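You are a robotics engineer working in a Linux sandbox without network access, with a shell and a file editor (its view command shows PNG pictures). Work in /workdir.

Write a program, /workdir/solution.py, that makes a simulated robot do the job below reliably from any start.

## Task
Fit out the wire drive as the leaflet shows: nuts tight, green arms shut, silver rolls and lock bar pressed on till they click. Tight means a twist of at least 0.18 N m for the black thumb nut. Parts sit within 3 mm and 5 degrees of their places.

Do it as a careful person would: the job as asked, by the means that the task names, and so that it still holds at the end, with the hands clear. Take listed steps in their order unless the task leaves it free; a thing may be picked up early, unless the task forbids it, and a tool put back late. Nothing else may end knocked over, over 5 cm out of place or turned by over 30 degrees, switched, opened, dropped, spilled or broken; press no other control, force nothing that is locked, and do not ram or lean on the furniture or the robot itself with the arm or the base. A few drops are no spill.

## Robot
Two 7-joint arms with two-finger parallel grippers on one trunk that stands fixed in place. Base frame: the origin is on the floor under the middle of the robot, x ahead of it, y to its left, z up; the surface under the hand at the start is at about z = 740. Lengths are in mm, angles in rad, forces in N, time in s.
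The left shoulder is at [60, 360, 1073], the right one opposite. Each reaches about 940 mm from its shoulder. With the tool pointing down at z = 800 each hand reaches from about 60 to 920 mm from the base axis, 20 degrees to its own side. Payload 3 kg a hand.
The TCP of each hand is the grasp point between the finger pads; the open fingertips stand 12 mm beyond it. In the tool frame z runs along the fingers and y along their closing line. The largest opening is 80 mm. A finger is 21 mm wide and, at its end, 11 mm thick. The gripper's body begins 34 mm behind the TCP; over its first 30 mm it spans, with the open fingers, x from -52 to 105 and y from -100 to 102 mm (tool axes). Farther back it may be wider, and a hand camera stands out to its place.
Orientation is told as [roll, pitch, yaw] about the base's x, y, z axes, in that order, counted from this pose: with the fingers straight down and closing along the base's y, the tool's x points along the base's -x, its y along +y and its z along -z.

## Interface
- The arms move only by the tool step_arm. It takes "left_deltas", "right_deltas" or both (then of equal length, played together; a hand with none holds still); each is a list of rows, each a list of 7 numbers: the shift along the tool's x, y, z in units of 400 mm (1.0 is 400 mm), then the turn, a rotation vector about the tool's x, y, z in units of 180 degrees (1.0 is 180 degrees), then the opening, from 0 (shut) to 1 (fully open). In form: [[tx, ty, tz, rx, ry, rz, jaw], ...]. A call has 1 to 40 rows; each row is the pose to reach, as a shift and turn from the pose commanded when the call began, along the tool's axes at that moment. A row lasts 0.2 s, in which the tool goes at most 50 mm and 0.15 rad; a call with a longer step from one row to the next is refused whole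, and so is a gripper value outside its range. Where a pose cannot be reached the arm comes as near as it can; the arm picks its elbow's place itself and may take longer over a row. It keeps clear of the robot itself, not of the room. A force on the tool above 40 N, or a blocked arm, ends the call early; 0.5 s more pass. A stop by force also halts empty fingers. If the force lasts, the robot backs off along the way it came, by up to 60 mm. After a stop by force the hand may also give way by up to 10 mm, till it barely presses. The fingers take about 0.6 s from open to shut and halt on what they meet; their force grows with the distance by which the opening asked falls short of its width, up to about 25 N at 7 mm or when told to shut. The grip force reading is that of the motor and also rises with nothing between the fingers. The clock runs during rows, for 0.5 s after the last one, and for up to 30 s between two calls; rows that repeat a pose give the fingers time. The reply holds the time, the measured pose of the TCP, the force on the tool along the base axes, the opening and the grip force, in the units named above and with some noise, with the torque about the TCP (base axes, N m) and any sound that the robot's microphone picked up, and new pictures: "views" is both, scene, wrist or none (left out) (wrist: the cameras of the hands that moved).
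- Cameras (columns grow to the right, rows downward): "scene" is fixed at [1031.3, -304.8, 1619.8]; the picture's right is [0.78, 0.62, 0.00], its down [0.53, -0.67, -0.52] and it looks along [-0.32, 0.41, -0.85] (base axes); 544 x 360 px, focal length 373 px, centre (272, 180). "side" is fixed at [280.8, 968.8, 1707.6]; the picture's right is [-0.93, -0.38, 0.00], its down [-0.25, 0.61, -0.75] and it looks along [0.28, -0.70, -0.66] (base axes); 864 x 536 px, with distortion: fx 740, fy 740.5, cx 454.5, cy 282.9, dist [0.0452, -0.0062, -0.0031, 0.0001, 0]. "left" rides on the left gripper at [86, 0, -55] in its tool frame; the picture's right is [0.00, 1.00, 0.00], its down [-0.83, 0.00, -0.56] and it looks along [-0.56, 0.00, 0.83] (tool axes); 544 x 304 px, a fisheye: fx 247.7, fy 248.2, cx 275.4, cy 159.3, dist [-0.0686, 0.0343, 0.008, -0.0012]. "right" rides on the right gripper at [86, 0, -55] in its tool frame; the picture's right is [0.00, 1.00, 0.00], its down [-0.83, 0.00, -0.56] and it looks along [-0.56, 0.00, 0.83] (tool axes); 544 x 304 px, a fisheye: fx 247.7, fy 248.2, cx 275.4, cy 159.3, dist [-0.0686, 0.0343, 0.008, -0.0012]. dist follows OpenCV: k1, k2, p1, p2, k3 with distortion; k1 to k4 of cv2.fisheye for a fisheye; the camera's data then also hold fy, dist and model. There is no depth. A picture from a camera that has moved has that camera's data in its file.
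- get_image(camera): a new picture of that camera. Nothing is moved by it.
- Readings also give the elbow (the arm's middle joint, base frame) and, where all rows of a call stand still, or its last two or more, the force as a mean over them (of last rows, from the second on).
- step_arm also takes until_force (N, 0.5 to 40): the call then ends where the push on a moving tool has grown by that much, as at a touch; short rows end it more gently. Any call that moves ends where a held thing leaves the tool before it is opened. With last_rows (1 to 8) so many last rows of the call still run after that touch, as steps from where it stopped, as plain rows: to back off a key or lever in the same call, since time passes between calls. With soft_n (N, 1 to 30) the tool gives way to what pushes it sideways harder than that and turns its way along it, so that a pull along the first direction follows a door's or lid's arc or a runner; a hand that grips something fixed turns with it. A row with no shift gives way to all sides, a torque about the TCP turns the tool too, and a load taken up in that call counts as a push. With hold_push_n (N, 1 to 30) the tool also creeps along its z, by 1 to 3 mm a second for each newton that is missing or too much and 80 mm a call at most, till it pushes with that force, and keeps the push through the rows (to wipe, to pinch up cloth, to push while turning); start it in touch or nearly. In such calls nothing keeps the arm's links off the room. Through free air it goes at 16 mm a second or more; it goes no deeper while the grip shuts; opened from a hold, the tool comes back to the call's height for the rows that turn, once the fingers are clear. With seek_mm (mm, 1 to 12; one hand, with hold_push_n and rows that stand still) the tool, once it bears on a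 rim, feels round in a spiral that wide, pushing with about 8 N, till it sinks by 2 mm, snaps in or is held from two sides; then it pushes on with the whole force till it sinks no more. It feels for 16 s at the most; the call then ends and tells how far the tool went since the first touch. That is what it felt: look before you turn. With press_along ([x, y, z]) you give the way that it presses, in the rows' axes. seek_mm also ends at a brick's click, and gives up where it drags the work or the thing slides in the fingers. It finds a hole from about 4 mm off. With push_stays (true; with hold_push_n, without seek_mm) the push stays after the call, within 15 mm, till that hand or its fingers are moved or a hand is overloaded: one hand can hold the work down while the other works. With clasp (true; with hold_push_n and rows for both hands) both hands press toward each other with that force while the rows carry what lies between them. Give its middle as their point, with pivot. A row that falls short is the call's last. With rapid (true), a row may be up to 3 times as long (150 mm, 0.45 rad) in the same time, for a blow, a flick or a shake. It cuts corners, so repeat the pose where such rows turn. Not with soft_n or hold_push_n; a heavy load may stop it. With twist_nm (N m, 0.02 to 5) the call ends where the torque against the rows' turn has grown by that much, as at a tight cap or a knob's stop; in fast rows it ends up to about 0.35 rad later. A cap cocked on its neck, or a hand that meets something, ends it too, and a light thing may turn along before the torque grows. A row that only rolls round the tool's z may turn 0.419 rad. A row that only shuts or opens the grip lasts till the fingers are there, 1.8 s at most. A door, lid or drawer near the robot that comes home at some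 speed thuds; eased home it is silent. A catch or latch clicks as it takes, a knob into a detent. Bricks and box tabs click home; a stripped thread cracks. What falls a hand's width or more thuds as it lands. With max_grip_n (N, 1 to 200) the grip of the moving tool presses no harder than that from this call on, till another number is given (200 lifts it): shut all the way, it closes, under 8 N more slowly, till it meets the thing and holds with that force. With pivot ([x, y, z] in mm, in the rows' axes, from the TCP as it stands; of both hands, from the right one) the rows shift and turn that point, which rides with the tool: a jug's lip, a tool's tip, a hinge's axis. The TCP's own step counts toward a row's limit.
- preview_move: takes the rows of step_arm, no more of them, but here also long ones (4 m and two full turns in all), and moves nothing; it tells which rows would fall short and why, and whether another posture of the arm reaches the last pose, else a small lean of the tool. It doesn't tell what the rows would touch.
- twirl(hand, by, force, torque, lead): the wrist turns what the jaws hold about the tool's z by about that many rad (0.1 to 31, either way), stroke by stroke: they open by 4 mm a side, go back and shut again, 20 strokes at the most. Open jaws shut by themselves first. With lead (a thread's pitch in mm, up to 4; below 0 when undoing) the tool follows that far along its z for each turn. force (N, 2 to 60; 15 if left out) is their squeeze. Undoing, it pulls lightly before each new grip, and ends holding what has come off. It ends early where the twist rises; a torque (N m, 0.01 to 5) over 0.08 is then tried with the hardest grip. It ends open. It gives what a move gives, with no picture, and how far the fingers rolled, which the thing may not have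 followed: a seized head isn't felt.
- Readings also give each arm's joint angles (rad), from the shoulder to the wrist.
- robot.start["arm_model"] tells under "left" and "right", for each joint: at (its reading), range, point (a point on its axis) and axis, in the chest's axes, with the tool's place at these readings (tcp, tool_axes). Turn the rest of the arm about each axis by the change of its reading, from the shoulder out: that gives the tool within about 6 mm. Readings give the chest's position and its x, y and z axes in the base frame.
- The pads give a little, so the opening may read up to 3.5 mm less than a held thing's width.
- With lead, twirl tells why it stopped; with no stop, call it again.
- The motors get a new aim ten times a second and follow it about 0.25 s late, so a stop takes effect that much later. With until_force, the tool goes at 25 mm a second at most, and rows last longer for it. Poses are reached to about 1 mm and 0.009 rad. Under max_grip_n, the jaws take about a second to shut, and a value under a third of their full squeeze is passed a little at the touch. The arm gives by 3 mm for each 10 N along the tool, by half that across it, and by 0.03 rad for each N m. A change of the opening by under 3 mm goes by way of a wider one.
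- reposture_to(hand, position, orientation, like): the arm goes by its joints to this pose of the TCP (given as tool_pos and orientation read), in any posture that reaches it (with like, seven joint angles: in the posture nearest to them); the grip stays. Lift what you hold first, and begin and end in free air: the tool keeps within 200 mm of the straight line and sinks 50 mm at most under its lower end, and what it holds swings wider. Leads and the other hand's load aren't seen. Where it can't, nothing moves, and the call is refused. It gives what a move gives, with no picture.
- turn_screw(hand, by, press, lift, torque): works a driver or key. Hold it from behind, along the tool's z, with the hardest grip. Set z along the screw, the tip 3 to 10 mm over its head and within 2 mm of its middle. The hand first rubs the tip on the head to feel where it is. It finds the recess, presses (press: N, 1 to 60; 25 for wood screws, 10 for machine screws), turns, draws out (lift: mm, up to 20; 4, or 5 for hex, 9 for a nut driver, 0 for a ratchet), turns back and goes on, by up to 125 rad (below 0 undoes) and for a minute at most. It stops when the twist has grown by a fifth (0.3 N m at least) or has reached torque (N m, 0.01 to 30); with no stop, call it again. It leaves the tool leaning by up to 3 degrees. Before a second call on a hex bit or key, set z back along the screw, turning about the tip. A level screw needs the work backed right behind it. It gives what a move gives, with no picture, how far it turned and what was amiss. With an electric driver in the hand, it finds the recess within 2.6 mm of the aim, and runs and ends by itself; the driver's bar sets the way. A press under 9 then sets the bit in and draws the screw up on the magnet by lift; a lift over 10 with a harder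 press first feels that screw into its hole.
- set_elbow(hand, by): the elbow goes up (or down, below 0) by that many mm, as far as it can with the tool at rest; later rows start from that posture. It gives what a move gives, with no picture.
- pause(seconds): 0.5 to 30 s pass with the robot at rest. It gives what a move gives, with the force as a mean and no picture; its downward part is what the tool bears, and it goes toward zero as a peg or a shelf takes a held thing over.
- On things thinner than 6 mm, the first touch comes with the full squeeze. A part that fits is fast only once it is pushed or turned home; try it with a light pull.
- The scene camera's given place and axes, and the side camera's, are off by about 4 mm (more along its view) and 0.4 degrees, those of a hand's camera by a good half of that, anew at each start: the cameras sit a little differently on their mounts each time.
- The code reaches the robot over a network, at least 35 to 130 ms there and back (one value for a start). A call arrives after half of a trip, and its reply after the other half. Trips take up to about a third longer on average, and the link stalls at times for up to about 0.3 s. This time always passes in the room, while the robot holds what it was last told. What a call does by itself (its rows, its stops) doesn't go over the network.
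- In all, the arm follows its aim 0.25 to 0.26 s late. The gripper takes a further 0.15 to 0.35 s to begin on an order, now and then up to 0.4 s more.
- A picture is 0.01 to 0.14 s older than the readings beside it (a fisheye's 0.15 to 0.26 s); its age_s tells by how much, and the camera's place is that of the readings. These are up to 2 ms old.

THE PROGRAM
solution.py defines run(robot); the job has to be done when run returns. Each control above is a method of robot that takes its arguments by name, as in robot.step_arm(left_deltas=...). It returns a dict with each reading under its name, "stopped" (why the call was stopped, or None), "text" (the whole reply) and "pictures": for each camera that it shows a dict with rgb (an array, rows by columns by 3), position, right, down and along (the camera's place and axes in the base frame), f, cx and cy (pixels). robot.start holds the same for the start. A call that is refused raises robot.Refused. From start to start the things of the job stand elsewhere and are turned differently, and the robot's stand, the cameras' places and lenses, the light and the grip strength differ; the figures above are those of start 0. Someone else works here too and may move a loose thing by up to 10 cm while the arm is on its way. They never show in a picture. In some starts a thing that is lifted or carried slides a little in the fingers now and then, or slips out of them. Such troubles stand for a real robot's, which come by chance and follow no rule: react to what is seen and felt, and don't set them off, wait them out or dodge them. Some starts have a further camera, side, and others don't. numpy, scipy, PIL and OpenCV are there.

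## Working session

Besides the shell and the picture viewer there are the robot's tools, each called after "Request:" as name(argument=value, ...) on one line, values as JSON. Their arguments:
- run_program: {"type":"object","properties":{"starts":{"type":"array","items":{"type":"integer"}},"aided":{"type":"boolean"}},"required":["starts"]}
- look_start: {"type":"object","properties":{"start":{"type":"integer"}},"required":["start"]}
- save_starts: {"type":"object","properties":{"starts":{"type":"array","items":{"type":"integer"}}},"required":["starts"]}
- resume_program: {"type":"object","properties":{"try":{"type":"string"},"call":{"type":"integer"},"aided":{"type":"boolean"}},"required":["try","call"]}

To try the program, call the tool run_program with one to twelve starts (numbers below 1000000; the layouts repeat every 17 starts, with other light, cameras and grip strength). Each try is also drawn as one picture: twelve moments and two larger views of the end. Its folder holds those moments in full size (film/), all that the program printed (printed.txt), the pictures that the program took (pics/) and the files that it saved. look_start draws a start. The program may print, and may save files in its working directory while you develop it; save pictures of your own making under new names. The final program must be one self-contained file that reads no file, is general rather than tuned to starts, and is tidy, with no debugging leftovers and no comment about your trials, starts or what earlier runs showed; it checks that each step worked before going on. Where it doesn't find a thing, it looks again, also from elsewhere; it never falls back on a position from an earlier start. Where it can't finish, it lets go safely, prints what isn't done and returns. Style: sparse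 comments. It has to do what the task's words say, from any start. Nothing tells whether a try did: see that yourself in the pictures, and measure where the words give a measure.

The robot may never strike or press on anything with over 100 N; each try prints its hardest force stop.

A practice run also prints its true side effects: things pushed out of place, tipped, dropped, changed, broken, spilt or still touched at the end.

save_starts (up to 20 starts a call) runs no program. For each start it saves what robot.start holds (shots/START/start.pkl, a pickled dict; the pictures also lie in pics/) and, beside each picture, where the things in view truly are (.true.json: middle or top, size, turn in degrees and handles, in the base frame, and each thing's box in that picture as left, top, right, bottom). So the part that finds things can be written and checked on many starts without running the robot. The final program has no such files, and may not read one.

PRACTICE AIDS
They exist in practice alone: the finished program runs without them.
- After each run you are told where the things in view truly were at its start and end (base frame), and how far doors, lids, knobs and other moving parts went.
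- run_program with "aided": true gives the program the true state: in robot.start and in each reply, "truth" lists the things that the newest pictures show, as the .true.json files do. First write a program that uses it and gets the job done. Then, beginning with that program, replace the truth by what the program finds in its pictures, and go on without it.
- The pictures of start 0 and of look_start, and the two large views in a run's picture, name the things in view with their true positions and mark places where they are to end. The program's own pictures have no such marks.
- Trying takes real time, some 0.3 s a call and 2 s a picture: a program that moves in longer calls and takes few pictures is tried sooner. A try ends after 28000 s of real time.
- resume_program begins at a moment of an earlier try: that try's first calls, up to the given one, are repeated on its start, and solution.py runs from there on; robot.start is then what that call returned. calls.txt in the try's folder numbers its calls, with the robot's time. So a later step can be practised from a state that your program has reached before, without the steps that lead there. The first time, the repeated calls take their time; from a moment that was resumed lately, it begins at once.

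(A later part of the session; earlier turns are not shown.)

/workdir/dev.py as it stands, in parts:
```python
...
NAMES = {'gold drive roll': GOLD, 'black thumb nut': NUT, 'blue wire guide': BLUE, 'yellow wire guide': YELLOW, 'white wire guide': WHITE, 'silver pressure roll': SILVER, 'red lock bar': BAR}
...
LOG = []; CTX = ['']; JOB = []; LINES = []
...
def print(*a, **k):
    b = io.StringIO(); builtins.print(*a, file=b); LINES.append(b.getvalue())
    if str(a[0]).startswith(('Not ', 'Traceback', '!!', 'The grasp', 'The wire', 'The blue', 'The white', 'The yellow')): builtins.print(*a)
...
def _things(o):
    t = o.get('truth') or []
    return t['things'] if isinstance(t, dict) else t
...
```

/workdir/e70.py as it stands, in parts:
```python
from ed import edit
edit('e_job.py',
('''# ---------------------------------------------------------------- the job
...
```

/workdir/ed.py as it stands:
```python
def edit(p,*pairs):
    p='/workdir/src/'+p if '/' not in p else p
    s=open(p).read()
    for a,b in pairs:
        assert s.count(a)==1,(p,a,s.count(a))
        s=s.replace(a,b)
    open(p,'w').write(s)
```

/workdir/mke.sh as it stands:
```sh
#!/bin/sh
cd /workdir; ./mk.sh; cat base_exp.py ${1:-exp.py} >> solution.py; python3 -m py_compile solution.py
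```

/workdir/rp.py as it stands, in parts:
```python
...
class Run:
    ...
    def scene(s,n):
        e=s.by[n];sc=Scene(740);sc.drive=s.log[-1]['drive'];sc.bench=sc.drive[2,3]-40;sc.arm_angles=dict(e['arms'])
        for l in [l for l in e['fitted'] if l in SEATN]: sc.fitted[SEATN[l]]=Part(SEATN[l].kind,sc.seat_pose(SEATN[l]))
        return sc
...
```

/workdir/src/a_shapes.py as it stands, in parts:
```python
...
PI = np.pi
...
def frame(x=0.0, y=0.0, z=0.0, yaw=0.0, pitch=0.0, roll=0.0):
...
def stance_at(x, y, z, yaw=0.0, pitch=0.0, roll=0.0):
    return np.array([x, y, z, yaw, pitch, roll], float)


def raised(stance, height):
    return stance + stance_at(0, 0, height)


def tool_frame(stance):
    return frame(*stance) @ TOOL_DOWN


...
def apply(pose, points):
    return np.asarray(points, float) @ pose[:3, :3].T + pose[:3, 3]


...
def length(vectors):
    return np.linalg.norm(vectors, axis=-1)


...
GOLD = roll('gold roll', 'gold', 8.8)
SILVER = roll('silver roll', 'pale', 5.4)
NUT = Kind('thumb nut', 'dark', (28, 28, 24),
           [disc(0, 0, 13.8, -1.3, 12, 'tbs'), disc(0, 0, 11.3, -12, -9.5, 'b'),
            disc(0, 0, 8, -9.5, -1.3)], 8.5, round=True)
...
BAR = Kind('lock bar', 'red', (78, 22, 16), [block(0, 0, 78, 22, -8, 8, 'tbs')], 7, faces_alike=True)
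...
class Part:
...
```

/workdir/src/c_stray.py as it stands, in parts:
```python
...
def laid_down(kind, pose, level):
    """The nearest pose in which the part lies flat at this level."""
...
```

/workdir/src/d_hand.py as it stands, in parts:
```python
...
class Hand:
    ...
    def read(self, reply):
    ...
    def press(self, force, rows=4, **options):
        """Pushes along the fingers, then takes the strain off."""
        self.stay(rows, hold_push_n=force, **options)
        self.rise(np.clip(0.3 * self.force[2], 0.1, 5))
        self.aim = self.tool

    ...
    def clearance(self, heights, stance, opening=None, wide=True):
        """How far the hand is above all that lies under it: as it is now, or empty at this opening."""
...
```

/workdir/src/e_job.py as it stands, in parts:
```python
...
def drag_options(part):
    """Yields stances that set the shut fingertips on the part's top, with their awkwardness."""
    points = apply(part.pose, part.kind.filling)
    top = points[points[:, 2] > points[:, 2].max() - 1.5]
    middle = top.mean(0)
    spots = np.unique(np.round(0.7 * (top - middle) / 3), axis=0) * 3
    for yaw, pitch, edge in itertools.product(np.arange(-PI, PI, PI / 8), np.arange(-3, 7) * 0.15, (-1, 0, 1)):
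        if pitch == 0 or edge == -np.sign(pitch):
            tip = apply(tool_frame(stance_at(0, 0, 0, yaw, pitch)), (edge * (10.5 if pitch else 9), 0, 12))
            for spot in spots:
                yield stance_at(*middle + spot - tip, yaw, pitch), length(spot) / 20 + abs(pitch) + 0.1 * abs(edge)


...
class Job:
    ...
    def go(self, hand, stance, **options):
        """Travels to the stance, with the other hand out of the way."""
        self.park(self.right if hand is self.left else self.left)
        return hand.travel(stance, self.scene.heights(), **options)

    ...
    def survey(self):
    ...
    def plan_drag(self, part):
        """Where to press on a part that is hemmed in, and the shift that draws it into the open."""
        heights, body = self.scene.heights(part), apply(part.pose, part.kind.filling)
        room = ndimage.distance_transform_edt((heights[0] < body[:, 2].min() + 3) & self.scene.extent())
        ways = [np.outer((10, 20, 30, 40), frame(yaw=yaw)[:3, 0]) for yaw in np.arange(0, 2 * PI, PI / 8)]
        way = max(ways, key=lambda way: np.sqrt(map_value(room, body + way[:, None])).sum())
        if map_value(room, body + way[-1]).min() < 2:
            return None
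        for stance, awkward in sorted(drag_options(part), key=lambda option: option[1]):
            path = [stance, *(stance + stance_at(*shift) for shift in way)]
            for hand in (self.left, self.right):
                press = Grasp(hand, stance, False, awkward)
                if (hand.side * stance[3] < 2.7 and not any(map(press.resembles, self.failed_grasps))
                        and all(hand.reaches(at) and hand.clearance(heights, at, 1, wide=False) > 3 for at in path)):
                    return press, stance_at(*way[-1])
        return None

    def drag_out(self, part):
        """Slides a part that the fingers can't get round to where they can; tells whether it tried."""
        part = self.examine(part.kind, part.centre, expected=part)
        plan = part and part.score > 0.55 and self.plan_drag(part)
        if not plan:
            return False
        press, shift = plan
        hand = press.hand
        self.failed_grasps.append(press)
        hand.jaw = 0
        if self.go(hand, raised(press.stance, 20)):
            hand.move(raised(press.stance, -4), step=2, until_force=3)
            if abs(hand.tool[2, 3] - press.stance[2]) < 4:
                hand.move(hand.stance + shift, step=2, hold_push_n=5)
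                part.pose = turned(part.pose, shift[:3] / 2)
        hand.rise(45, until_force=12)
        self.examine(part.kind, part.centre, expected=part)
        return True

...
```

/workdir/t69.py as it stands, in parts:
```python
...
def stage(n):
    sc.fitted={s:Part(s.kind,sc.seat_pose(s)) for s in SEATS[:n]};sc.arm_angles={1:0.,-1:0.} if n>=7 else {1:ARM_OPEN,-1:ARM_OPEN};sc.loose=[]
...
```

```bash
cd /workdir && ls runs | tail -4; ls runs/054_start525; cut -c1-260 runs/054_start525/log.txt | head -110; tail -n +37 wall.txt
```

```text
052_start533
052_start534
052_start535
054_start525
calls.txt
film
film.png
log.txt
log0.pkl
pics
printed.txt
solution.py
#1 1270 l _exp>_resume>move {'views': 'wrist'} p[641.9, 81.2, 1010.5] o[0.0, -0.003, 0.009] j80.0 F[-0.6, 0.4, -0.4] E1194  
   SAW silver [ 618.3 -120.4] s0.96 e[ 2.3 -0.4] | silver [ 607.8 -168.4] s0.87 e[ 2.8 -0.4] | lock [ 647.6 -138.9] s0.70 e[ 2.6 -1.9] 0d
#2 1274 r _exp>_resume>look_from>go>park>travel>move  p[428.3, -520.9, 999.3] o[0.0, 0.002, 0.0] j80.0 F[-0.2, 0.1, -0.3] E1362  
#3 1278 l _exp>_resume>look_from>go>travel>move {'views': 'wrist'} p[751.0, 52.1, 904.3] o[0.002, -0.005, 1.201] j80.0 F[-0.6, -0.1, -0.1] E1114  
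#4 1281 l _exp>_resume>look_from>go>travel>move {'views': 'wrist'} p[710.5, 52.0, 910.0] o[0.002, -0.353, 0.003] j80.0 F[-0.3, 0.0, 0.7] E1108  
#5 1285 l _exp>_resume>look_from>go>travel>move {'views': 'wrist'} p[740.5, 81.6, 895.2] o[0.0, -0.003, -1.569] j80.0 F[-0.4, -0.2, 0.5] E1126  
   DRIVE [760.18, 49.96, 781.66] 0.0036 {1: 0.8, -1: 2.7} share 0.69 mount [88.63, 0.83, -58.86]
#6 1294 l _exp>_resume>search>look_from>go>travel>move {'views': 'wrist'} p[628.5, 300.9, 941.5] o[-0.002, -0.002, 0.0] j80.0 F[0.0, 0.2, 1.3] E1157  
   SAW 
#7 1296 l _exp>_resume>search>look_from>go>travel>move {'views': 'wrist'} p[770.0, 300.1, 941.7] o[-0.002, -0.002, 0.0] j80.0 F[0.0, 0.1, 0.1] E1139  
   SAW 
#8 1300 l _exp>_resume>look_from>go>park>travel>move  p[429.8, 519.1, 1002.1] o[-0.002, -0.004, 0.0] j80.0 F[-0.2, -0.6, 0.8] E1196  
#9 1304 r _exp>_resume>look_from>go>travel>move {'views': 'wrist'} p[691.1, 7.8, 912.1] o[-0.001, 0.0, 0.609] j80.0 F[0.2, -0.5, 0.6] E1235  
   DRIVE [760.18, 49.96, 781.66] 0.0036 {1: 7.0, -1: -0.6} share 0.72 mount [83.76, 1.78, -54.44]
#10 1308 r _exp>_resume>search>look_from>go>travel>move {'views': 'wrist'} p[629.3, -151.1, 941.9] o[0.003, 0.005, 0.009] j80.0 F[0.2, -0.3, -0.4] E1326  
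   SAW silver [ 614.8 -120.7] s0.94 e[-1.2 -0.7] | silver [ 604.4 -169. ] s0.94 e[-0.6 -1. ] | lock [ 645.1 -137.4] s0.82 e[ 0.1 -0.4] 1d
#11 1310 r _exp>_resume>search>look_from>go>travel>move {'views': 'wrist'} p[760.0, -148.6, 942.5] o[-0.002, 0.0, 0.002] j80.0 F[-0.4, 0.2, 0.0] E1235  
   SAW 
#12 1314 r _exp>hunt>look_from>go>park>travel>move  p[429.5, -520.9, 1003.7] o[0.0, -0.002, 0.004] j80.0 F[-0.8, 0.5, -0.5] E1351  
#13 1319 l _exp>hunt>look_from>go>travel>move {'views': 'wrist'} p[651.2, -0.7, 899.4] o[0.004, 0.0, 0.001] j80.0 F[0.9, -0.3, 0.4] E1108  
#14 1322 l _exp>hunt>look_from>go>travel>move {'views': 'wrist'} p[651.7, 1.0, 901.5] o[0.0, 0.002, -1.1] j80.0 F[0.1, -0.4, 0.5] E1117  
#15 1325 l _exp>hunt>look_from>go>travel>move {'views': 'wrist'} p[650.0, 0.7, 901.9] o[-0.002, 0.002, -2.197] j80.0 F[0.1, 0.1, -0.3] E1125  
#16 1328 l _exp>hunt>look_from>go>travel>move {'views': 'wrist'} p[650.1, 0.9, 901.2] o[-0.002, 0.003, 2.983] j80.0 F[0.0, 0.5, 0.2] E1139  
#17 1334 l _exp>hunt>look_from>go>travel>move  p[650.3, 0.4, 902.2] o[0.002, 0.001, -0.454] j80.0 F[-0.3, 0.0, 0.7] E1114  
#18 1338 l _exp>hunt>look_from>go>travel>move {'views': 'wrist'} p[650.7, -0.2, 901.9] o[-0.002, 0.0, 1.201] j80.0 F[0.0, 0.4, 0.1] E1107  
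#19 1342 l _exp>drag_out>examine>look_round>look_from>go>park>travel>move  p[430.7, 520.4, 1000.6] o[-0.004, 0.002, -0.004] j80.0 F[0.0, 0.5, -0.3] E1214  
#20 1346 r _exp>drag_out>examine>look_round>look_from>go>travel>move {'views': 'wrist'} p[644.9, -137.1, 842.1] o[0.0, 0.0, 0.002] j80.0 F[-0.3, -0.6, 0.1] E1274  
#21 1349 r _exp>drag_out>examine>look_round>look_from>go>travel>move {'views': 'wrist'} p[646.7, -136.5, 844.5] o[0.001, 0.002, 1.096] j80.0 F[-0.8, -0.3, -0.2] E1286  
#22 1352 r _exp>drag_out>examine>look_round>look_from>go>travel>move {'views': 'wrist'} p[645.5, -138.0, 843.7] o[0.002, 0.002, 2.199] j80.0 F[0.7, -0.4, -0.1] E1292  
#23 1354 r _exp>drag_out>examine>look_round>look_from>go>travel>move {'views': 'wrist'} p[646.2, -137.1, 844.0] o[0.002, 0.002, -2.986] j80.0 F[-0.4, -0.2, 0.3] E1302  
#24 1360 r _exp>drag_out>examine>look_round>look_from>go>travel>move  p[646.1, -137.7, 842.9] o[0.002, 0.002, 0.452] j80.0 F[0.2, 0.5, 0.0] E1280  
#25 1364 r _exp>drag_out>examine>look_round>look_from>go>travel>move {'views': 'wrist'} p[645.3, -137.9, 843.7] o[-0.002, -0.001, -1.201] j80.0 F[0.2, 0.8, -0.2] E1254  
   EX 25 lock 645 -136 753 t35 s0.89 e0 t36
#26 1379 r _exp>drag_out>go>travel>move  p[640.5, -136.2, 797.4] o[-0.002, -0.002, -1.182] j0.0 F[-0.2, -0.5, -0.8] E1228  
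#27 1382 r _exp>drag_out>move {'until_force': 3} p[640.8, -136.0, 777.6] o[-0.002, -0.002, -1.182] j0.0 F[0.8, 1.0, -0.2] E1217 stopped in row 12 (right hand): the force on the tool changed by as much as was asked; the commanded pose now  
#28 1386 r _exp>drag_out>move {'hold_push_n': 5} p[678.5, -151.3, 775.0] o[-0.002, -0.002, -1.182] j0.0 F[-0.8, 0.3, -0.3] E1199  
#29 1390 r _exp>drag_out>rise>move {'until_force': 12} p[678.0, -151.9, 819.5] o[-0.002, -0.002, -1.182] j0.0 F[0.2, 0.0, 0.0] E1224  
#30 1393 r _exp>drag_out>examine>look_round>look_from>go>travel>move {'views': 'wrist'} p[663.8, -143.7, 842.9] o[0.004, -0.002, 0.003] j79.9 F[0.1, -0.5, -0.1] E1264  
#31 1396 r _exp>drag_out>examine>look_round>look_from>go>travel>move {'views': 'wrist'} p[663.2, -144.1, 844.0] o[0.0, 0.0, 1.105] j79.9 F[-0.1, 0.3, -0.5] E1278  
#32 1398 r _exp>drag_out>examine>look_round>look_from>go>travel>move {'views': 'wrist'} p[663.6, -144.5, 842.7] o[-0.003, 0.001, 2.201] j79.9 F[0.5, -0.7, 0.0] E1288  
#33 1401 r _exp>drag_out>examine>look_round>look_from>go>travel>move {'views': 'wrist'} p[664.8, -144.7, 844.6] o[0.002, 0.003, -2.981] j79.9 F[0.4, 0.2, 0.6] E1292  
#34 1407 r _exp>drag_out>examine>look_round>look_from>go>travel>move  p[663.0, -144.2, 843.0] o[0.0, 0.0, 0.461] j79.9 F[-0.4, 0.6, -0.8] E1270  
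#35 1410 r _exp>drag_out>examine>look_round>look_from>go>travel>move {'views': 'wrist'} p[664.0, -144.7, 843.1] o[0.0, 0.007, -1.199] j79.9 F[0.1, -0.8, 0.4] E1247  
   EX 35 lock 656 -141 751 t89 s0.88 e1 t90
!! DRAG True [('lock bar', array([ 656.6, -141.7,  751.7])), ('silver roll', array([ 614.8, -120.7,  747.7])), ('silver roll', array([ 604.4, -169. ,  747.7]))]
== FIT lock bar
#36 1427 r _exp>fit>fit>fetch>shut_arms>look_from>go>park>travel>move  p[431.2, -521.8, 1000.4] o[0.005, 0.002, 0.002] j79.9 F[0.3, -0.2, -0.3] E1382  
#37 1431 l _exp>fit>fit>fetch>shut_arms>look_from>go>travel>move {'views': 'wrist'} p[747.9, 49.3, 890.9] o[0.002, -0.002, -1.567] j80.0 F[0.6, -0.4, -1.6] E1132  
   DRIVE [760.18, 49.96, 781.66] 0.0036 {1: 29.9, -1: 45.7} share 0.83 mount [88.63, 0.83, -58.86]
#38 1438 l _exp>fit>fit>fetch>shut_arms>push_arm>go>travel>move  p[827.4, 108.2, 835.3] o[0.005, -0.06, 0.792] j0.0 F[0.8, 0.3, -0.1] E1061  
#39 1440 l _exp>fit>fit>fetch>shut_arms>push_arm>move {'until_force': 6} p[826.9, 108.7, 810.5] o[0.005, -0.06, 0.792] j0.0 F[1.2, 0.6, 0.7] E1052  
#40 1444 l _exp>fit>fit>fetch>shut_arms>push_arm {'until_force': 6} p[797.1, 77.9, 812.0] o[-0.004, -0.002, 0.255] j0.0 F[0.5, 0.2, -0.9] E1066 stopped in row 19 (left hand): the force on the tool changed by as much as was asked; the commanded pose now l 
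#41 1445 l _exp>fit>fit>fetch>shut_arms>push_arm>move  p[800.6, 79.8, 810.1] o[-0.003, 0.0, 0.246] j0.0 F[0.6, -0.4, 0.3] E1063  
#42 1448 l _exp>fit>fit>fetch>shut_arms>push_arm>rise>move  p[801.1, 79.0, 850.5] o[-0.003, -0.002, 0.246] j0.0 F[0.1, 0.2, 0.4] E1084  
#43 1452 l _exp>fit>fit>fetch>shut_arms>look_from>go>travel>move {'views': 'wrist'} p[750.8, 50.7, 891.1] o[-0.002, -0.004, -1.573] j79.8 F[-0.7, 0.4, 0.2] E1135  
   DRIVE [760.18, 49.96, 781.66] 0.0036 {1: -0.2, -1: 45.0} share 0.83 mount [88.63, 0.83, -58.86]
#44 1458 l _exp>fit>fit>fetch>shut_arms>push_arm>go>travel>move  p[817.6, -19.7, 843.4] o[-0.002, -0.276, -1.056] j0.0 F[0.0, -0.5, -0.2] E1057  ['left hand out of reach, approached as far as the arm can: row 17 (row 17: the arm is stretched; short by 4.0 mm a
#45 1463 l _exp>fit>fit>fetch>shut_arms>push_arm>go>travel>move  p[820.4, -18.8, 849.1] o[0.003, -0.281, -1.047] j0.0 F[-0.8, -1.3, -0.1] E1053  ['left hand out of reach, approached as far as the arm can: row 17 (row 17: the arm is stretched; short by 3.0 mm a
#46 1465 l _exp>fit>fit>fetch>shut_arms>push_arm>move {'until_force': 6} p[819.0, -18.3, 844.4] o[-0.001, -0.279, -1.047] j0.0 F[-0.4, 0.0, -0.1] E1040  ['left hand out of reach, approached as far as the arm can: row 2 (row 2: the arm is stretched; short by 5.
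#47 1468 l _exp>fit>fit>fetch>shut_arms>push_arm>rise>move  p[818.2, -19.5, 881.6] o[-0.002, -0.279, -1.045] j0.0 F[0.8, 1.2, -0.2] E1081  
#48 1470 l _exp>fit>fit>fetch>shut_arms>look_from>go>travel>move {'views': 'wrist'} p[749.5, 50.6, 893.6] o[0.0, -0.002, -1.571] j80.1 F[0.0, -0.1, -1.1] E1150  
   DRIVE [760.18, 49.96, 781.66] 0.0036 {1: 0.2, -1: 45.1} share 0.87 mount [88.63, 0.83, -58.86]
#49 1475 l _exp>fit>fit>fetch>shut_arms>push_arm>go>travel>move  p[818.6, -22.0, 847.1] o[0.0, -0.285, -1.051] j0.2 F[0.4, 0.3, -0.2] E1050  ['left hand out of reach, approached as far as the arm can: row 18 (row 18: the arm is stretched; short by 12.0 mm and 
#50 1480 l _exp>fit>fit>fetch>shut_arms>push_arm>go>travel>move  p[817.7, -21.8, 844.1] o[0.004, -0.274, -1.053] j0.2 F[0.0, -0.1, -0.4] E1050  ['left hand out of reach, approached as far as the arm can: row 16 (row 16: the arm is stretched; short by 5.0 mm an
#51 1482 l _exp>fit>fit>fetch>shut_arms>push_arm>move {'until_force': 6} p[818.0, -21.0, 839.9] o[0.004, -0.276, -1.051] j0.2 F[0.4, 0.0, -1.0] E1045  ['left hand out of reach, approached as far as the arm can: row 2 (row 2: the arm is stretched; short by 4.0 
#52 1484 l _exp>fit>fit>fetch>shut_arms>push_arm>rise>move  p[819.1, -21.8, 879.6] o[0.002, -0.276, -1.051] j0.2 F[-0.2, 0.4, 0.1] E1072  
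#53 1487 l _exp>fit>fit>fetch>shut_arms>look_from>go>travel>move {'views': 'wrist'} p[749.9, 49.2, 892.7] o[-0.002, 0.002, -1.567] j80.4 F[-0.2, 0.7, -0.2] E1157  
   DRIVE [760.18, 49.96, 781.66] 0.0036 {1: -0.1, -1: 45.0} share 0.86 mount [88.63, 0.83, -58.86]
#54 1492 l _exp>fit>fit>fetch>shut_arms>push_arm>go>travel>move  p[817.9, -21.6, 845.5] o[-0.005, -0.279, -1.051] j0.0 F[0.2, 0.1, 0.0] E1050  ['left hand out of reach, approached as far as the arm can: row 18 (row 18: the arm is stretched; short by 12.0 mm an
#55 1496 l _exp>fit>fit>fetch>shut_arms>push_arm>go>travel>move  p[819.4, -18.6, 844.1] o[0.0, -0.277, -1.049] j0.0 F[-0.2, 0.6, -0.3] E1050  ['left hand out of reach, approached as far as the arm can: row 16 (row 16: the arm is stretched; short by 4.0 mm and 
#56 1497 l _exp>fit>fit>fetch>shut_arms>push_arm>move {'until_force': 6} p[820.6, -20.7, 843.2] o[0.002, -0.29, -1.049] j0.0 F[1.5, 0.2, 0.8] E1052  ['left hand out of reach, approached as far as the arm can: row 2 (row 2: the arm is stretched; short by 5.0 mm
#57 1501 l _exp>fit>fit>fetch>shut_arms>push_arm>rise>move  p[820.5, -21.0, 882.9] o[0.002, -0.29, -1.051] j0.0 F[-0.1, 0.3, -0.4] E1079  
#58 1504 l _exp>fit>fit>fetch>shut_arms>look_from>go>travel>move {'views': 'wrist'} p[749.4, 51.5, 892.9] o[0.002, -0.003, -1.571] j79.9 F[0.4, 0.2, 0.1] E1155  
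   DRIVE [760.18, 49.96, 781.66] 0.0036 {1: 0.0, -1: 45.0} share 0.87 mount [88.63, 0.83, -58.86]
#59 1510 l _exp>fit>fit>fetch>shut_arms>push_arm>go>travel>move  p[819.1, -19.8, 847.3] o[-0.002, -0.279, -1.047] j0.2 F[0.1, -1.2, 0.2] E1052  ['left hand out of reach, approached as far as the arm can: row 18 (row 18: the arm is stretched; short by 12.0 mm a
#60 1514 l _exp>fit>fit>fetch>shut_arms>push_arm>go>travel>move  p[819.3, -19.3, 841.7] o[0.002, -0.279, -1.044] j0.2 F[0.8, 0.8, -1.5] E1048  ['left hand out of reach, approached as far as the arm can: row 16 (row 16: the arm is stretched; short by 5.0 mm and
#61 1515 l _exp>fit>fit>fetch>shut_arms>push_arm>move {'until_force': 6} p[818.5, -21.4, 838.6] o[0.002, -0.283, -1.046] j0.2 F[0.0, -0.1, 0.4] E1047  ['left hand out of reach, approached as far as the arm can: row 2 (row 2: the arm is stretched; short by 5.0 
#62 1518 l _exp>fit>fit>fetch>shut_arms>push_arm>rise>move  p[818.0, -20.3, 879.4] o[0.0, -0.279, -1.045] j0.2 F[-0.2, 0.6, 0.9] E1077  
#63 1520 l _exp>fit>fit>fetch>shut_arms>look_from>go>travel>move {'views': 'wrist'} p[749.9, 50.4, 892.2] o[0.002, 0.002, -1.574] j79.6 F[0.7, 0.0, -0.1] E1153  
   DRIVE [760.18, 49.96, 781.66] 0.0036 {1: -0.2, -1: 44.9} share 0.85 mount [88.63, 0.83, -58.86]
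#64 1526 l _exp>fit>fit>fetch>shut_arms>push_arm>go>travel>move  p[819.4, -19.4, 846.6] o[0.002, -0.276, -1.049] j0.0 F[-0.1, -0.6, -0.1] E1049  ['left hand out of reach, approached as far as the arm can: row 18 (row 18: the arm is stretched; short by 12.0 mm 
#65 1530 l _exp>fit>fit>fetch>shut_arms>push_arm>go>travel>move  p[818.3, -22.4, 845.9] o[-0.004, -0.283, -1.045] j0.0 F[1.1, 0.1, 0.3] E1051  ['left hand out of reach, approached as far as the arm can: row 17 (row 17: the arm is stretched; short by 12.0 mm an
#66 1532 l _exp>fit>fit>fetch>shut_arms>push_arm>move {'until_force': 6} p[818.7, -21.8, 842.0] o[-0.001, -0.285, -1.047] j0.0 F[-0.5, -1.0, -0.2] E1050  ['left hand out of reach, approached as far as the arm can: row 2 (row 2: the arm is stretched; short by 5
#67 1534 l _exp>fit>fit>fetch>shut_arms>push_arm>rise>move  p[819.0, -22.7, 880.2] o[-0.005, -0.281, -1.045] j0.0 F[0.3, 0.8, 0.1] E1074  
#68 1537 l _exp>fit>fit>fetch>shut_arms>look_from>go>travel>move {'views': 'wrist'} p[751.2, 51.2, 892.3] o[-0.002, -0.002, -1.566] j80.3 F[0.0, 0.9, -0.7] E1158  
   DRIVE [760.18, 49.96, 781.66] 0.0036 {1: -0.4, -1: 45.3} share 0.77 mount [88.63, 0.83, -58.86]
#69 1542 l _exp>fit>fit>fetch>shut_arms>push_arm>go>travel>move  p[818.7, -19.8, 845.3] o[-0.002, -0.279, -1.053] j0.2 F[-0.8, 0.0, 0.4] E1053  ['left hand out of reach, approached as far as the arm can: row 18 (row 18: the arm is stretched; short by 13.0 mm a
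#70 1547 l _exp>fit>fit>fetch>shut_arms>push_arm>go>travel>move  p[819.6, -18.3, 845.1] o[0.002, -0.277, -1.059] j0.2 F[0.2, 0.4, 0.3] E1046  ['left hand out of reach, approached as far as the arm can: row 17 (row 17: the arm is stretched; short by 4.0 mm and 
#71 1548 l _exp>fit>fit>fetch>shut_arms>push_arm>move {'until_force': 6} p[819.8, -18.1, 841.3] o[0.003, -0.279, -1.058] j0.2 F[0.3, 0.1, 0.4] E1047  ['left hand out of reach, approached as far as the arm can: row 2 (row 2: the arm is stretched; short by 5.0 m
#72 1551 l _exp>fit>fit>fetch>shut_arms>push_arm>rise>move  p[819.5, -18.8, 882.3] o[0.002, -0.277, -1.058] j0.2 F[-0.4, -0.8, -0.4] E1082  
#73 1553 l _exp>fit>fit>fetch>shut_arms>look_from>go>travel>move {'views': 'wrist'} p[750.0, 47.9, 892.1] o[0.002, -0.007, -1.567] j80.0 F[-0.3, -0.8, -0.6] E1157  
   DRIVE [760.18, 49.96, 781.66] 0.0036 {1: -0.1, -1: 44.5} share 0.86 mount [88.63, 0.83, -58.86]
#74 1559 l _exp>fit>fit>fetch>shut_arms>push_arm>go>travel>move  p[818.7, -22.7, 845.0] o[0.0, -0.283, -1.042] j0.0 F[0.1, 0.2, 0.1] E1052  ['left hand out of reach, approached as far as the arm can: row 18 (row 18: the arm is stretched; short by 11.0 mm and 0
#75 1564 l _exp>fit>fit>fetch>shut_arms>push_arm>go>travel>move  p[819.0, -19.9, 847.5] o[-0.002, -0.276, -1.039] j0.0 F[0.0, 0.7, -0.7] E1054  ['left hand out of reach, approached as far as the arm can: row 17 (row 17: the arm is stretched; short by 4.0 mm an
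#76 1565 l _exp>fit>fit>fetch>shut_arms>push_arm>move {'until_force': 6} p[819.7, -20.0, 843.4] o[0.0, -0.281, -1.039] j0.0 F[0.1, 0.6, -0.3] E1048  ['left hand out of reach, approached as far as the arm can: row 2 (row 2: the arm is stretched; short by 5.0 mm
#77 1568 l _exp>fit>fit>fetch>shut_arms>push_arm>rise>move  p[820.0, -19.9, 883.5] o[-0.001, -0.279, -1.039] j0.0 F[0.0, 0.1, 0.3] E1076  
Not done: lock bar, arms shut; an arm would not shut
#78 1573 l stand_down>park>travel>move  p[429.7, 520.3, 1000.8] o[-0.002, 0.003, -0.002] j80.0 F[0.2, 0.6, -0.9] E1302  
right thumb nut [-85. 130. -26.] [0. 1. 0.] 3 26
right thumb nut [-114.    9.  -28.] [-0.  0. -1.] 4 103
right thumb nut [-120.   52.  -26.] [-1.  0.  0.] 3 32
right thumb nut [  22. -146.  -26.] [-1.  0.  0.] 2 3
right thumb nut [ 40. 126. -26.] [0. 1. 0.] 3 26
right thumb nut [-113.  -38.  -28.] [0. 0. 1.] 4 114
right thumb nut [-116. -115.  -26.] [-0.  1.  0.] 2 3
right thumb nut [-79. 157. -26.] [0. 1. 0.] 2 2
right thumb nut [-87. 155. -28.] [-0.  0. -1.] 2 2
right thumb nut [-114.   31.  -28.] [-0.  0. -1.] 4 90
right thumb nut [-122.   51.  -26.] [-0.  1.  0.] 3 50
right thumb nut [-114.  114.  -26.] [0. 1. 0.] 2 3
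right gold roll [  21. -160.  -34.] [0. 0. 1.] 1 0
right gold roll [-119.   35.  -34.] [0. 0. 1.] 3 14
right gold roll [ -95. -135.  -34.] [0. 0. 1.] 1 1
right gold roll [-121.   21.  -34.] [0. 0. 1.] 3 15
right gold roll [ -99. -137.  -34.] [0. 0. 1.] 1 1
right gold roll [  25. -148.  -34.] [0. 0. 1.] 1 0
right gold roll [  30. -149.  -34.] [0. 0. 1.] 1 0
right gold roll [-122.  -55.  -34.] [0. 0. 1.] 1 2
right gold roll [ 13. 163. -34.] [0. 0. 1.] 0 0
right gold roll [ -64. -167.  -34.] [0. 0. 1.] 0 0
right gold roll [-73. 169. -34.] [0. 0. 1.] 0 0
right gold roll [ -75. -168.  -34.] [0. 0. 1.] 0 0
```

View /workdir/runs/054_start525/film.png

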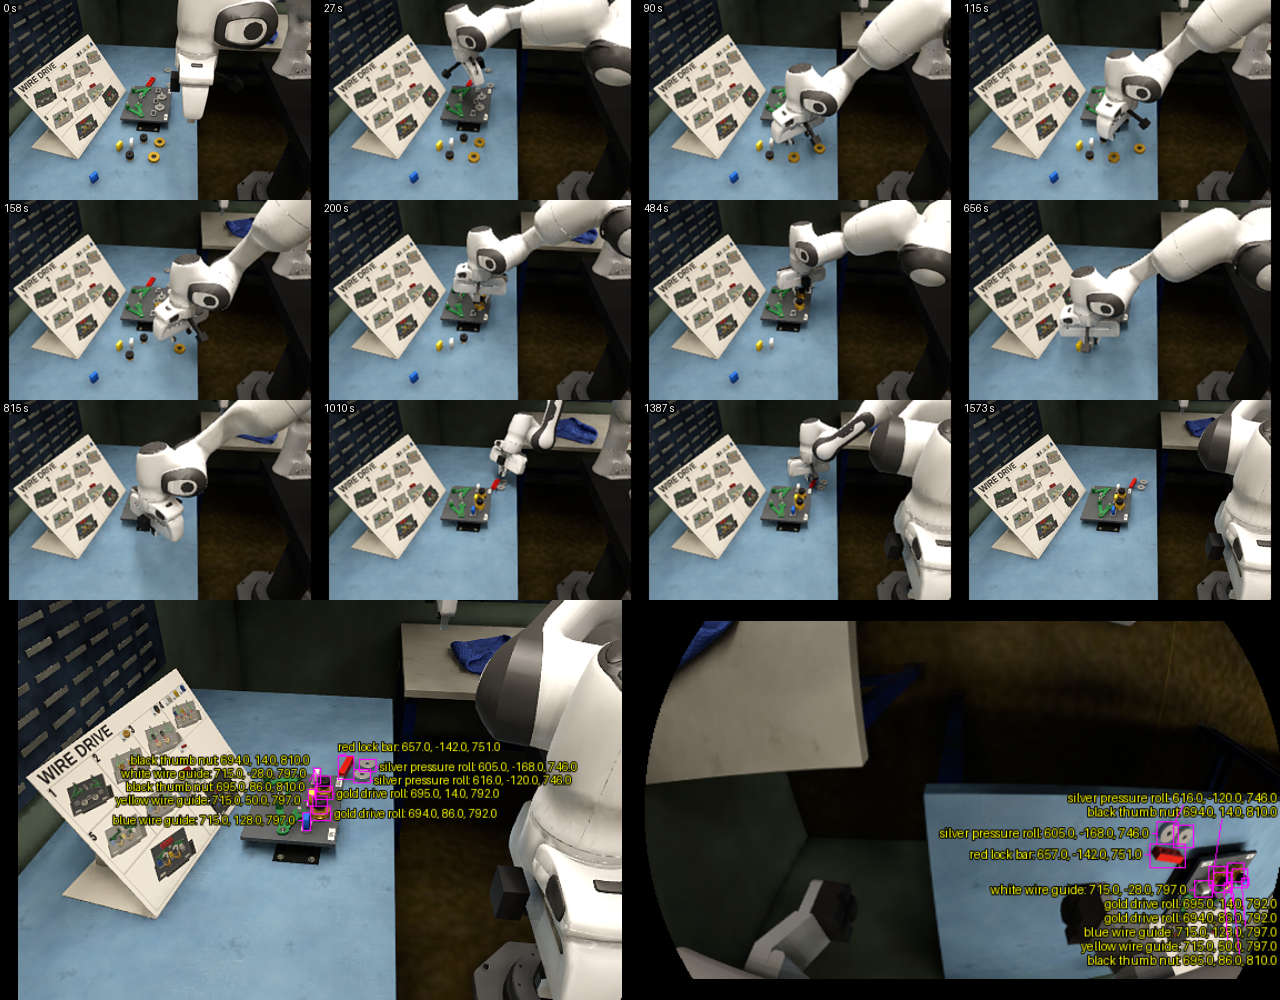

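```bash
cd /workdir && python3 - <<'E'
from ed import edit
edit('e_job.py',
('''    """Yields stances that set the shut fingertips on the part's top, with their awkwardness."""''',
 '''    """Yields stances that set one fingertip of the open hand on the part's top, with their awkwardness."""'''),
('''    spots = np.unique(np.round(0.7 * (top - middle) / 3), axis=0) * 3
    for yaw, pitch, edge in itertools.product(np.arange(-PI, PI, PI / 8), np.arange(-3, 7) * 0.15, (-1, 0, 1)):
        if pitch == 0 or edge == -np.sign(pitch):
            tip = apply(tool_frame(stance_at(0, 0, 0, yaw, pitch)), (edge * (10.5 if pitch else 9), 0, 12))
            for spot in spots:
                yield stance_at(*middle + spot - tip, yaw, pitch), length(spot) / 20 + abs(pitch) + 0.1 * abs(edge)
''','''    spots = np.unique(np.round(0.75 * (top - middle) / 4), axis=0) * 4
    leans = [(0, 0), (0, -10), (0, 10), (-0.3, 10.5), (0.3, -10.5), (0.6, -10.5)]
    for yaw, (pitch, edge), finger in itertools.product(np.arange(-PI, PI, PI / 12), leans, (-45, 45)):
        tip = apply(tool_frame(stance_at(0, 0, 0, yaw, pitch)), (edge, finger, 12))
        for spot in spots:
            yield stance_at(*middle + spot - tip, yaw, pitch), length(spot) / 30 + abs(pitch) + abs(edge) / 15
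'''),
("hand.clearance(heights, at, 1, wide=False) > 3","hand.clearance(heights, at, 80, wide=False) > 2"),
("        hand.jaw = 0\n        if self.go(hand, raised(press.stance, 20)):","        if self.go(hand, raised(press.stance, 20)):"))
E
cat > t70.py <<'E'
exec(open('t69.py').read().split("if __name__")[0])
def f(a):
    stage(9);part=Part(BAR,laid_down(BAR,frame(a[0],a[1],748,np.radians(a[2]),0,a[3]),sc.bench),.8,True);sc.loose=[part];t=time.time()
    r=job.plan_drag(part);return a,r and (r[0].hand.name,r[0].stance,round(r[0].cost,2),r[1][:2]),round(time.time()-t)
for r in Pool(2).imap(f,[(650,-3,101,0),(650,50,90,0),(645,50,90,0),(640,50,90,0),(640,30,90,PI/2),(650,30,90,PI/2),(655,0,90,0),(655,100,90,0),(800,175,0,0),(800,-75,0,0),(850,50,90,0),(720,200,0,0)]): print(*r,flush=True)
E
OMP_NUM_THREADS=1 OPENBLAS_NUM_THREADS=1 python3 t70.py
cat > exp.py <<'E'

def tr(self, part):
    return [(t['centre'], t['yaw'], t['tilt']) for t in _things(self.robot.r.get_image(camera='scene')) + LOG[-1]['truth'] if NAMES.get(t['name']) is part.kind and length(part.centre - t['centre']) < 50][:1]
def _exp(self):
    INJECT.clear(); self.survey()
    for kind in (BAR, BAR, SILVER, NUT, GOLD, WHITE):
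        part = [p for p in self.scene.loose if p.kind is kind][-1]
        a = tr(self, part); r = self.drag_out(part)
        print('!! DRAG', kind.name, r, a, tr(self, part))
Job.do = _exp
E
./mke.sh
```

```text
(650, -3, 101, 0) ('right', array([610.84, -32.97, 767.67,   2.62,   0.  ,   0.  ]), np.float64(0.96), array([-40.,   0.])) 10
(650, 50, 90, 0) None 39
(645, 50, 90, 0) ('left', array([598.11,  86.75, 767.67,  -2.36,   0.  ,   0.  ]), np.float64(1.15), array([-40.,   0.])) 13
(640, 50, 90, 0) ('left', array([593.03,  76.5 , 767.67,  -2.09,   0.  ,   0.  ]), np.float64(0.3), array([-40.,   0.])) 2
(640, 30, 90, 1.5707963267948966) ('right', array([604.18,  -1.82, 773.67,   2.36,   0.  ,   0.  ]), np.float64(0.13), array([-40.,   0.])) 1
(650, 30, 90, 1.5707963267948966) ('right', array([603.11,   5.25, 773.67,   2.36,   0.  ,   0.  ]), np.float64(0.93), array([-40.,   0.])) 8
(655, 0, 90, 0) ('left', array([660.84, -71.97, 767.67,   0.52,   0.  ,   0.  ]), np.float64(1.64), array([-40.,   0.])) 31
(655, 100, 90, 0) ('left', array([660.84, 171.97, 767.67,  -0.52,   0.  ,   0.  ]), np.float64(1.64), array([-40.,   0.])) 32
(800, 175, 0, 0) ('left', array([756.53, 194.65, 767.67,  -1.83,   0.  ,   0.  ]), np.float64(0.27), array([15.31, 36.96])) 1
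(800, -75, 0, 0) ('right', array([756.53, -94.65, 767.67,   1.83,   0.  ,   0.  ]), np.float64(0.27), array([ 15.31, -36.96])) 1
(850, 50, 90, 0) None 9
(720, 200, 0, 0) ('left', array([688.18, 231.82, 767.67,  -2.36,   0.  ,   0.  ]), np.float64(0.0), array([ 0., 40.])) 1
1991 solution.py
```

Request:
run_program(starts=[430,431], aided=true)

```text
start 430: the program ran to its end; ended at 543 s after 129 calls; force stops 0; side effects: none; picture: runs/055_start430/film.png
truly, at the start (base frame, mm): gold drive roll middle [685.0, 271.0, 746.0], turned -79.0 degrees; gold drive roll middle [643.0, 338.0, 746.0], turned -64.0 degrees; blue wire guide middle [800.0, 310.0, 757.0], turned -121.0 degrees; yellow wire guide middle [837.0, 324.0, 757.0], turned -86.0 degrees; white wire guide middle [848.0, 261.0, 757.0], turned -114.0 degrees; black thumb nut middle [782.0, 223.0, 752.0], turned -80.0 degrees; silver pressure roll middle [722.0, -154.0, 746.0], turned -73.0 degrees; black thumb nut middle [864.0, 200.0, 752.0], turned -92.0 degrees; silver pressure roll middle [622.0, -231.0, 746.0], turned -77.0 degrees; red lock bar middle [834.0, -212.0, 748.0], turned -77.0 degrees; right pressure arm middle [789.0, -12.0, 787.0], turned to 45.0 degrees (shut 0.0, open 45.0); left pressure arm middle [789.0, 112.0, 787.0], turned to 45.0 degrees (shut 0.0, open 45.0)
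truly, at the end (base frame, mm): gold drive roll middle [685.0, 271.0, 746.0], turned -79.0 degrees; gold drive roll middle [642.0, 341.0, 746.0], turned -63.0 degrees; blue wire guide middle [800.0, 310.0, 757.0], turned -121.0 degrees; yellow wire guide middle [837.0, 324.0, 757.0], turned -86.0 degrees; white wire guide middle [879.0, 260.0, 746.0], turned -78.0 degrees; black thumb nut middle [782.0, 223.0, 752.0], turned -80.0 degrees; silver pressure roll middle [722.0, -154.0, 746.0], turned -73.0 degrees; black thumb nut middle [866.0, 194.0, 752.0], turned -93.0 degrees; silver pressure roll middle [625.0, -238.0, 746.0], turned -78.0 degrees; red lock bar middle [864.0, -261.0, 748.0], turned -75.0 degrees
truly, parts that move: right pressure arm turns from 0 (shut) to 45 (open) degrees: 45 at the start, 45 to 45 on the way, 45 at the end; left pressure arm turns from 0 (shut) to 45 (open) degrees: 45 at the start, 45 to 45 on the way, 45 at the end
!! DRAG lock bar True [([834.0, -212.0, 748.0], -77.0, 0)] [([852.0, -231.0, 748.0], -76.0, 0)]
!! DRAG lock bar True [([852.0, -231.0, 748.0], -76.0, 0)] [([864.0, -261.0, 748.0], -75.0, 0)]
!! DRAG silver roll True [([622.0, -231.0, 746.0], -77.0, 0)] [([625.0, -238.0, 746.0], -78.0, 0)]
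!! DRAG thumb nut True [([864.0, 200.0, 752.0], -92.0, 0)] [([866.0, 194.0, 752.0], -93.0, 0)]
!! DRAG gold roll True [([643.0, 338.0, 746.0], -64.0, 0)] [([642.0, 341.0, 746.0], -63.0, 0)]
!! DRAG white guide True [([848.0, 261.0, 757.0], -114.0, 0)] [([879.0, 260.0, 746.0], -78.0, 90)]
cpu 142 wall 386 pics 71

start 431: the program ran to its end; ended at 552 s after 130 calls; force stops 0; side effects: none; picture: runs/055_start431/film.png
truly, at the start (base frame, mm): gold drive roll middle [619.0, 236.0, 746.0], turned -54.0 degrees; gold drive roll middle [713.0, 237.0, 746.0], turned -92.0 degrees; blue wire guide middle [861.0, 351.0, 757.0], turned -120.0 degrees; yellow wire guide middle [776.0, 220.0, 757.0], turned -117.0 degrees; white wire guide middle [839.0, 267.0, 757.0], turned -115.0 degrees; black thumb nut middle [777.0, 271.0, 752.0], turned -115.0 degrees; silver pressure roll middle [623.0, -98.0, 746.0], turned -61.0 degrees; black thumb nut middle [656.0, 316.0, 752.0], turned -117.0 degrees; silver pressure roll middle [604.0, -204.0, 746.0], turned -126.0 degrees; red lock bar middle [755.0, -162.0, 748.0], turned -103.0 degrees; right pressure arm middle [789.0, -12.0, 787.0], turned to 45.0 degrees (shut 0.0, open 45.0)
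truly, at the end (base frame, mm): gold drive roll middle [619.0, 236.0, 746.0], turned -54.0 degrees; gold drive roll middle [714.0, 259.0, 746.0], turned -92.0 degrees; blue wire guide middle [861.0, 351.0, 757.0], turned -120.0 degrees; yellow wire guide middle [776.0, 220.0, 757.0], turned -117.0 degrees; white wire guide middle [859.0, 258.0, 746.0], turned -115.0 degrees; black thumb nut middle [776.0, 305.0, 754.0], turned -176.0 degrees; silver pressure roll middle [623.0, -98.0, 746.0], turned -61.0 degrees; black thumb nut middle [656.0, 316.0, 752.0], turned -117.0 degrees; silver pressure roll middle [630.0, -269.0, 746.0], turned -124.0 degrees; red lock bar middle [756.0, -215.0, 748.0], turned -104.0 degrees
truly, parts that move: right pressure arm turns from 0 (shut) to 45 (open) degrees: 45 at the start, 45 to 45 on the way, 45 at the end; left pressure arm turns from 0 (shut) to 45 (open) degrees: 45 at the start, 45 to 45 on the way, 45 at the end
!! DRAG lock bar True [([755.0, -162.0, 748.0], -103.0, 0)] [([755.0, -190.0, 748.0], -103.0, 0)]
!! DRAG lock bar True [([755.0, -190.0, 748.0], -103.0, 0)] [([756.0, -215.0, 748.0], -104.0, 0)]
!! DRAG silver roll True [([604.0, -204.0, 746.0], -126.0, 0)] []
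!! DRAG thumb nut True [([777.0, 271.0, 752.0], -115.0, 0)] [([776.0, 305.0, 754.0], -176.0, 90)]
!! DRAG gold roll True [([713.0, 237.0, 746.0], -92.0, 0)] [([714.0, 259.0, 746.0], -92.0, 0)]
!! DRAG white guide True [([839.0, 267.0, 757.0], -115.0, 0)] [([859.0, 258.0, 746.0], -115.0, 90)]
cpu 151 wall 402 pics 71
```

```bash
cd /workdir && for s in 430 431; do grep -h "drag_out>move\|DRAG" runs/055_start$s/log.txt | sed 's/_exp>drag_out>//' | cut -c1-150; done
```

```text
#22 108 r move {'until_force': 3} p[789.3, -211.5, 767.8] o[0.004, 0.002, -1.567] j79.8 F[0.1, -0.3, 0.0] E1160 stopped in row 12 (right hand): the fo
#23 113 r move {'hold_push_n': 5} p[817.0, -239.1, 767.7] o[0.003, 0.002, -1.569] j79.4 F[-1.0, 2.6, 5.2] E1134  
!! DRAG lock bar True [([834.0, -212.0, 748.0], -77.0, 0)] [([852.0, -231.0, 748.0], -76.0, 0)]
#38 188 r move {'until_force': 3} p[807.9, -230.7, 768.0] o[-0.002, 0.001, -1.567] j80.1 F[-0.5, -0.7, 0.4] E1143 stopped in row 13 (right hand): the 
#39 193 r move {'hold_push_n': 5} p[822.8, -266.2, 767.5] o[0.005, 0.001, -1.564] j79.7 F[-4.1, 2.9, 6.6] E1129  
!! DRAG lock bar True [([852.0, -231.0, 748.0], -76.0, 0)] [([864.0, -261.0, 748.0], -75.0, 0)]
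#54 259 r move {'until_force': 3} p[666.9, -231.3, 763.8] o[0.0, -0.002, -1.573] j79.8 F[-0.6, 0.6, 0.7] E1255 stopped in row 12 (right hand): the for
#55 263 r move {'hold_push_n': 5} p[682.6, -269.3, 764.2] o[-0.007, 0.0, -1.574] j79.8 F[0.9, 0.2, 6.3] E1253  
!! DRAG silver roll True [([622.0, -231.0, 746.0], -77.0, 0)] [([625.0, -238.0, 746.0], -78.0, 0)]
#72 341 l move {'until_force': 3} p[828.7, 239.4, 775.8] o[0.0, -0.002, -2.353] j80.0 F[1.4, 0.0, 0.1] E1107 stopped in row 12 (left hand): the force 
#73 345 l move {'hold_push_n': 5} p[844.1, 202.5, 777.2] o[0.004, -0.002, -2.353] j80.0 F[0.9, -0.1, 2.2] E1052  
!! DRAG thumb nut True [([864.0, 200.0, 752.0], -92.0, 0)] [([866.0, 194.0, 752.0], -93.0, 0)]
#89 421 l move {'until_force': 3} p[643.3, 292.4, 763.8] o[-0.002, -0.002, -3.14] j80.0 F[-1.4, -0.9, 0.1] E1239 stopped in row 13 (left hand): the fo
#90 426 l move {'hold_push_n': 5} p[627.5, 329.1, 756.1] o[0.0, -0.002, -3.14] j80.0 F[0.5, -0.4, -0.1] E1244  
!! DRAG gold roll True [([643.0, 338.0, 746.0], -64.0, 0)] [([642.0, 341.0, 746.0], -63.0, 0)]
#107 499 l move {'until_force': 3} p[821.5, 299.4, 785.9] o[0.002, -0.002, -2.614] j80.0 F[-0.4, -0.3, 1.5] E1133 stopped in row 13 (left hand): the f
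#108 504 l move {'hold_push_n': 5} p[859.1, 314.5, 789.3] o[0.007, 0.0, -2.613] j80.0 F[1.3, -0.5, 2.5] E1063  
!! DRAG white guide True [([848.0, 261.0, 757.0], -114.0, 0)] [([879.0, 260.0, 746.0], -78.0, 90)]
#22 114 r move {'until_force': 3} p[798.1, -150.0, 767.9] o[-0.004, 0.0, -1.304] j80.1 F[-0.7, 0.2, 0.5] E1131 stopped in row 12 (right hand): the for
#23 118 r move {'hold_push_n': 5} p[797.9, -189.7, 767.9] o[-0.004, 0.002, -1.311] j80.0 F[0.1, 2.6, 4.9] E1141  
!! DRAG lock bar True [([755.0, -162.0, 748.0], -103.0, 0)] [([755.0, -190.0, 748.0], -103.0, 0)]
#38 192 r move {'until_force': 3} p[799.3, -190.2, 767.9] o[0.002, 0.0, -1.569] j80.1 F[0.4, -0.3, 0.2] E1143 stopped in row 12 (right hand): the forc
#39 196 r move {'hold_push_n': 5} p[800.0, -229.0, 767.9] o[-0.002, 0.0, -1.574] j80.1 F[0.5, 2.1, 4.5] E1149  
!! DRAG lock bar True [([755.0, -190.0, 748.0], -103.0, 0)] [([756.0, -215.0, 748.0], -104.0, 0)]
#54 262 r move {'until_force': 3} p[669.4, -258.2, 764.0] o[-0.002, -0.004, -1.566] j80.1 F[0.2, 0.0, 1.5] E1254 stopped in row 11 (right hand): the f
#55 267 r move {'hold_push_n': 5} p[683.8, -294.4, 763.9] o[-0.007, 0.007, -1.571] j80.1 F[-2.3, 2.5, 6.3] E1250  
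!! DRAG silver roll True [([604.0, -204.0, 746.0], -126.0, 0)] []
#72 347 l move {'until_force': 3} p[776.9, 315.6, 775.9] o[-0.001, 0.002, -3.14] j80.1 F[0.5, 0.6, 0.1] E1137 stopped in row 12 (left hand): the force
#73 352 l move {'hold_push_n': 5} p[777.8, 356.0, 777.6] o[0.003, 0.003, -3.138] j79.7 F[0.3, 1.1, 3.2] E1140  
!! DRAG thumb nut True [([777.0, 271.0, 752.0], -115.0, 0)] [([776.0, 305.0, 754.0], -176.0, 90)]
#90 432 l move {'until_force': 3} p[712.9, 281.8, 764.0] o[-0.002, 0.002, -3.14] j80.2 F[-0.5, 0.1, -0.2] E1166 stopped in row 11 (left hand): the for
#91 436 l move {'hold_push_n': 5} p[712.9, 321.2, 763.4] o[0.01, -0.002, 3.142] j80.2 F[0.3, -3.2, 5.0] E1166  
!! DRAG gold roll True [([713.0, 237.0, 746.0], -92.0, 0)] [([714.0, 259.0, 746.0], -92.0, 0)]
#108 510 l move {'until_force': 3} p[817.0, 305.2, 786.1] o[-0.002, 0.002, -2.616] j80.2 F[-0.1, 0.5, 0.1] E1121 stopped in row 12 (left hand): the fo
#109 514 l move {'hold_push_n': 5} p[853.6, 290.0, 771.1] o[0.0, 0.0, -2.618] j80.2 F[-0.5, 0.4, 0.3] E1051  
!! DRAG white guide True [([839.0, 267.0, 757.0], -115.0, 0)] [([859.0, 258.0, 746.0], -115.0, 90)]
```

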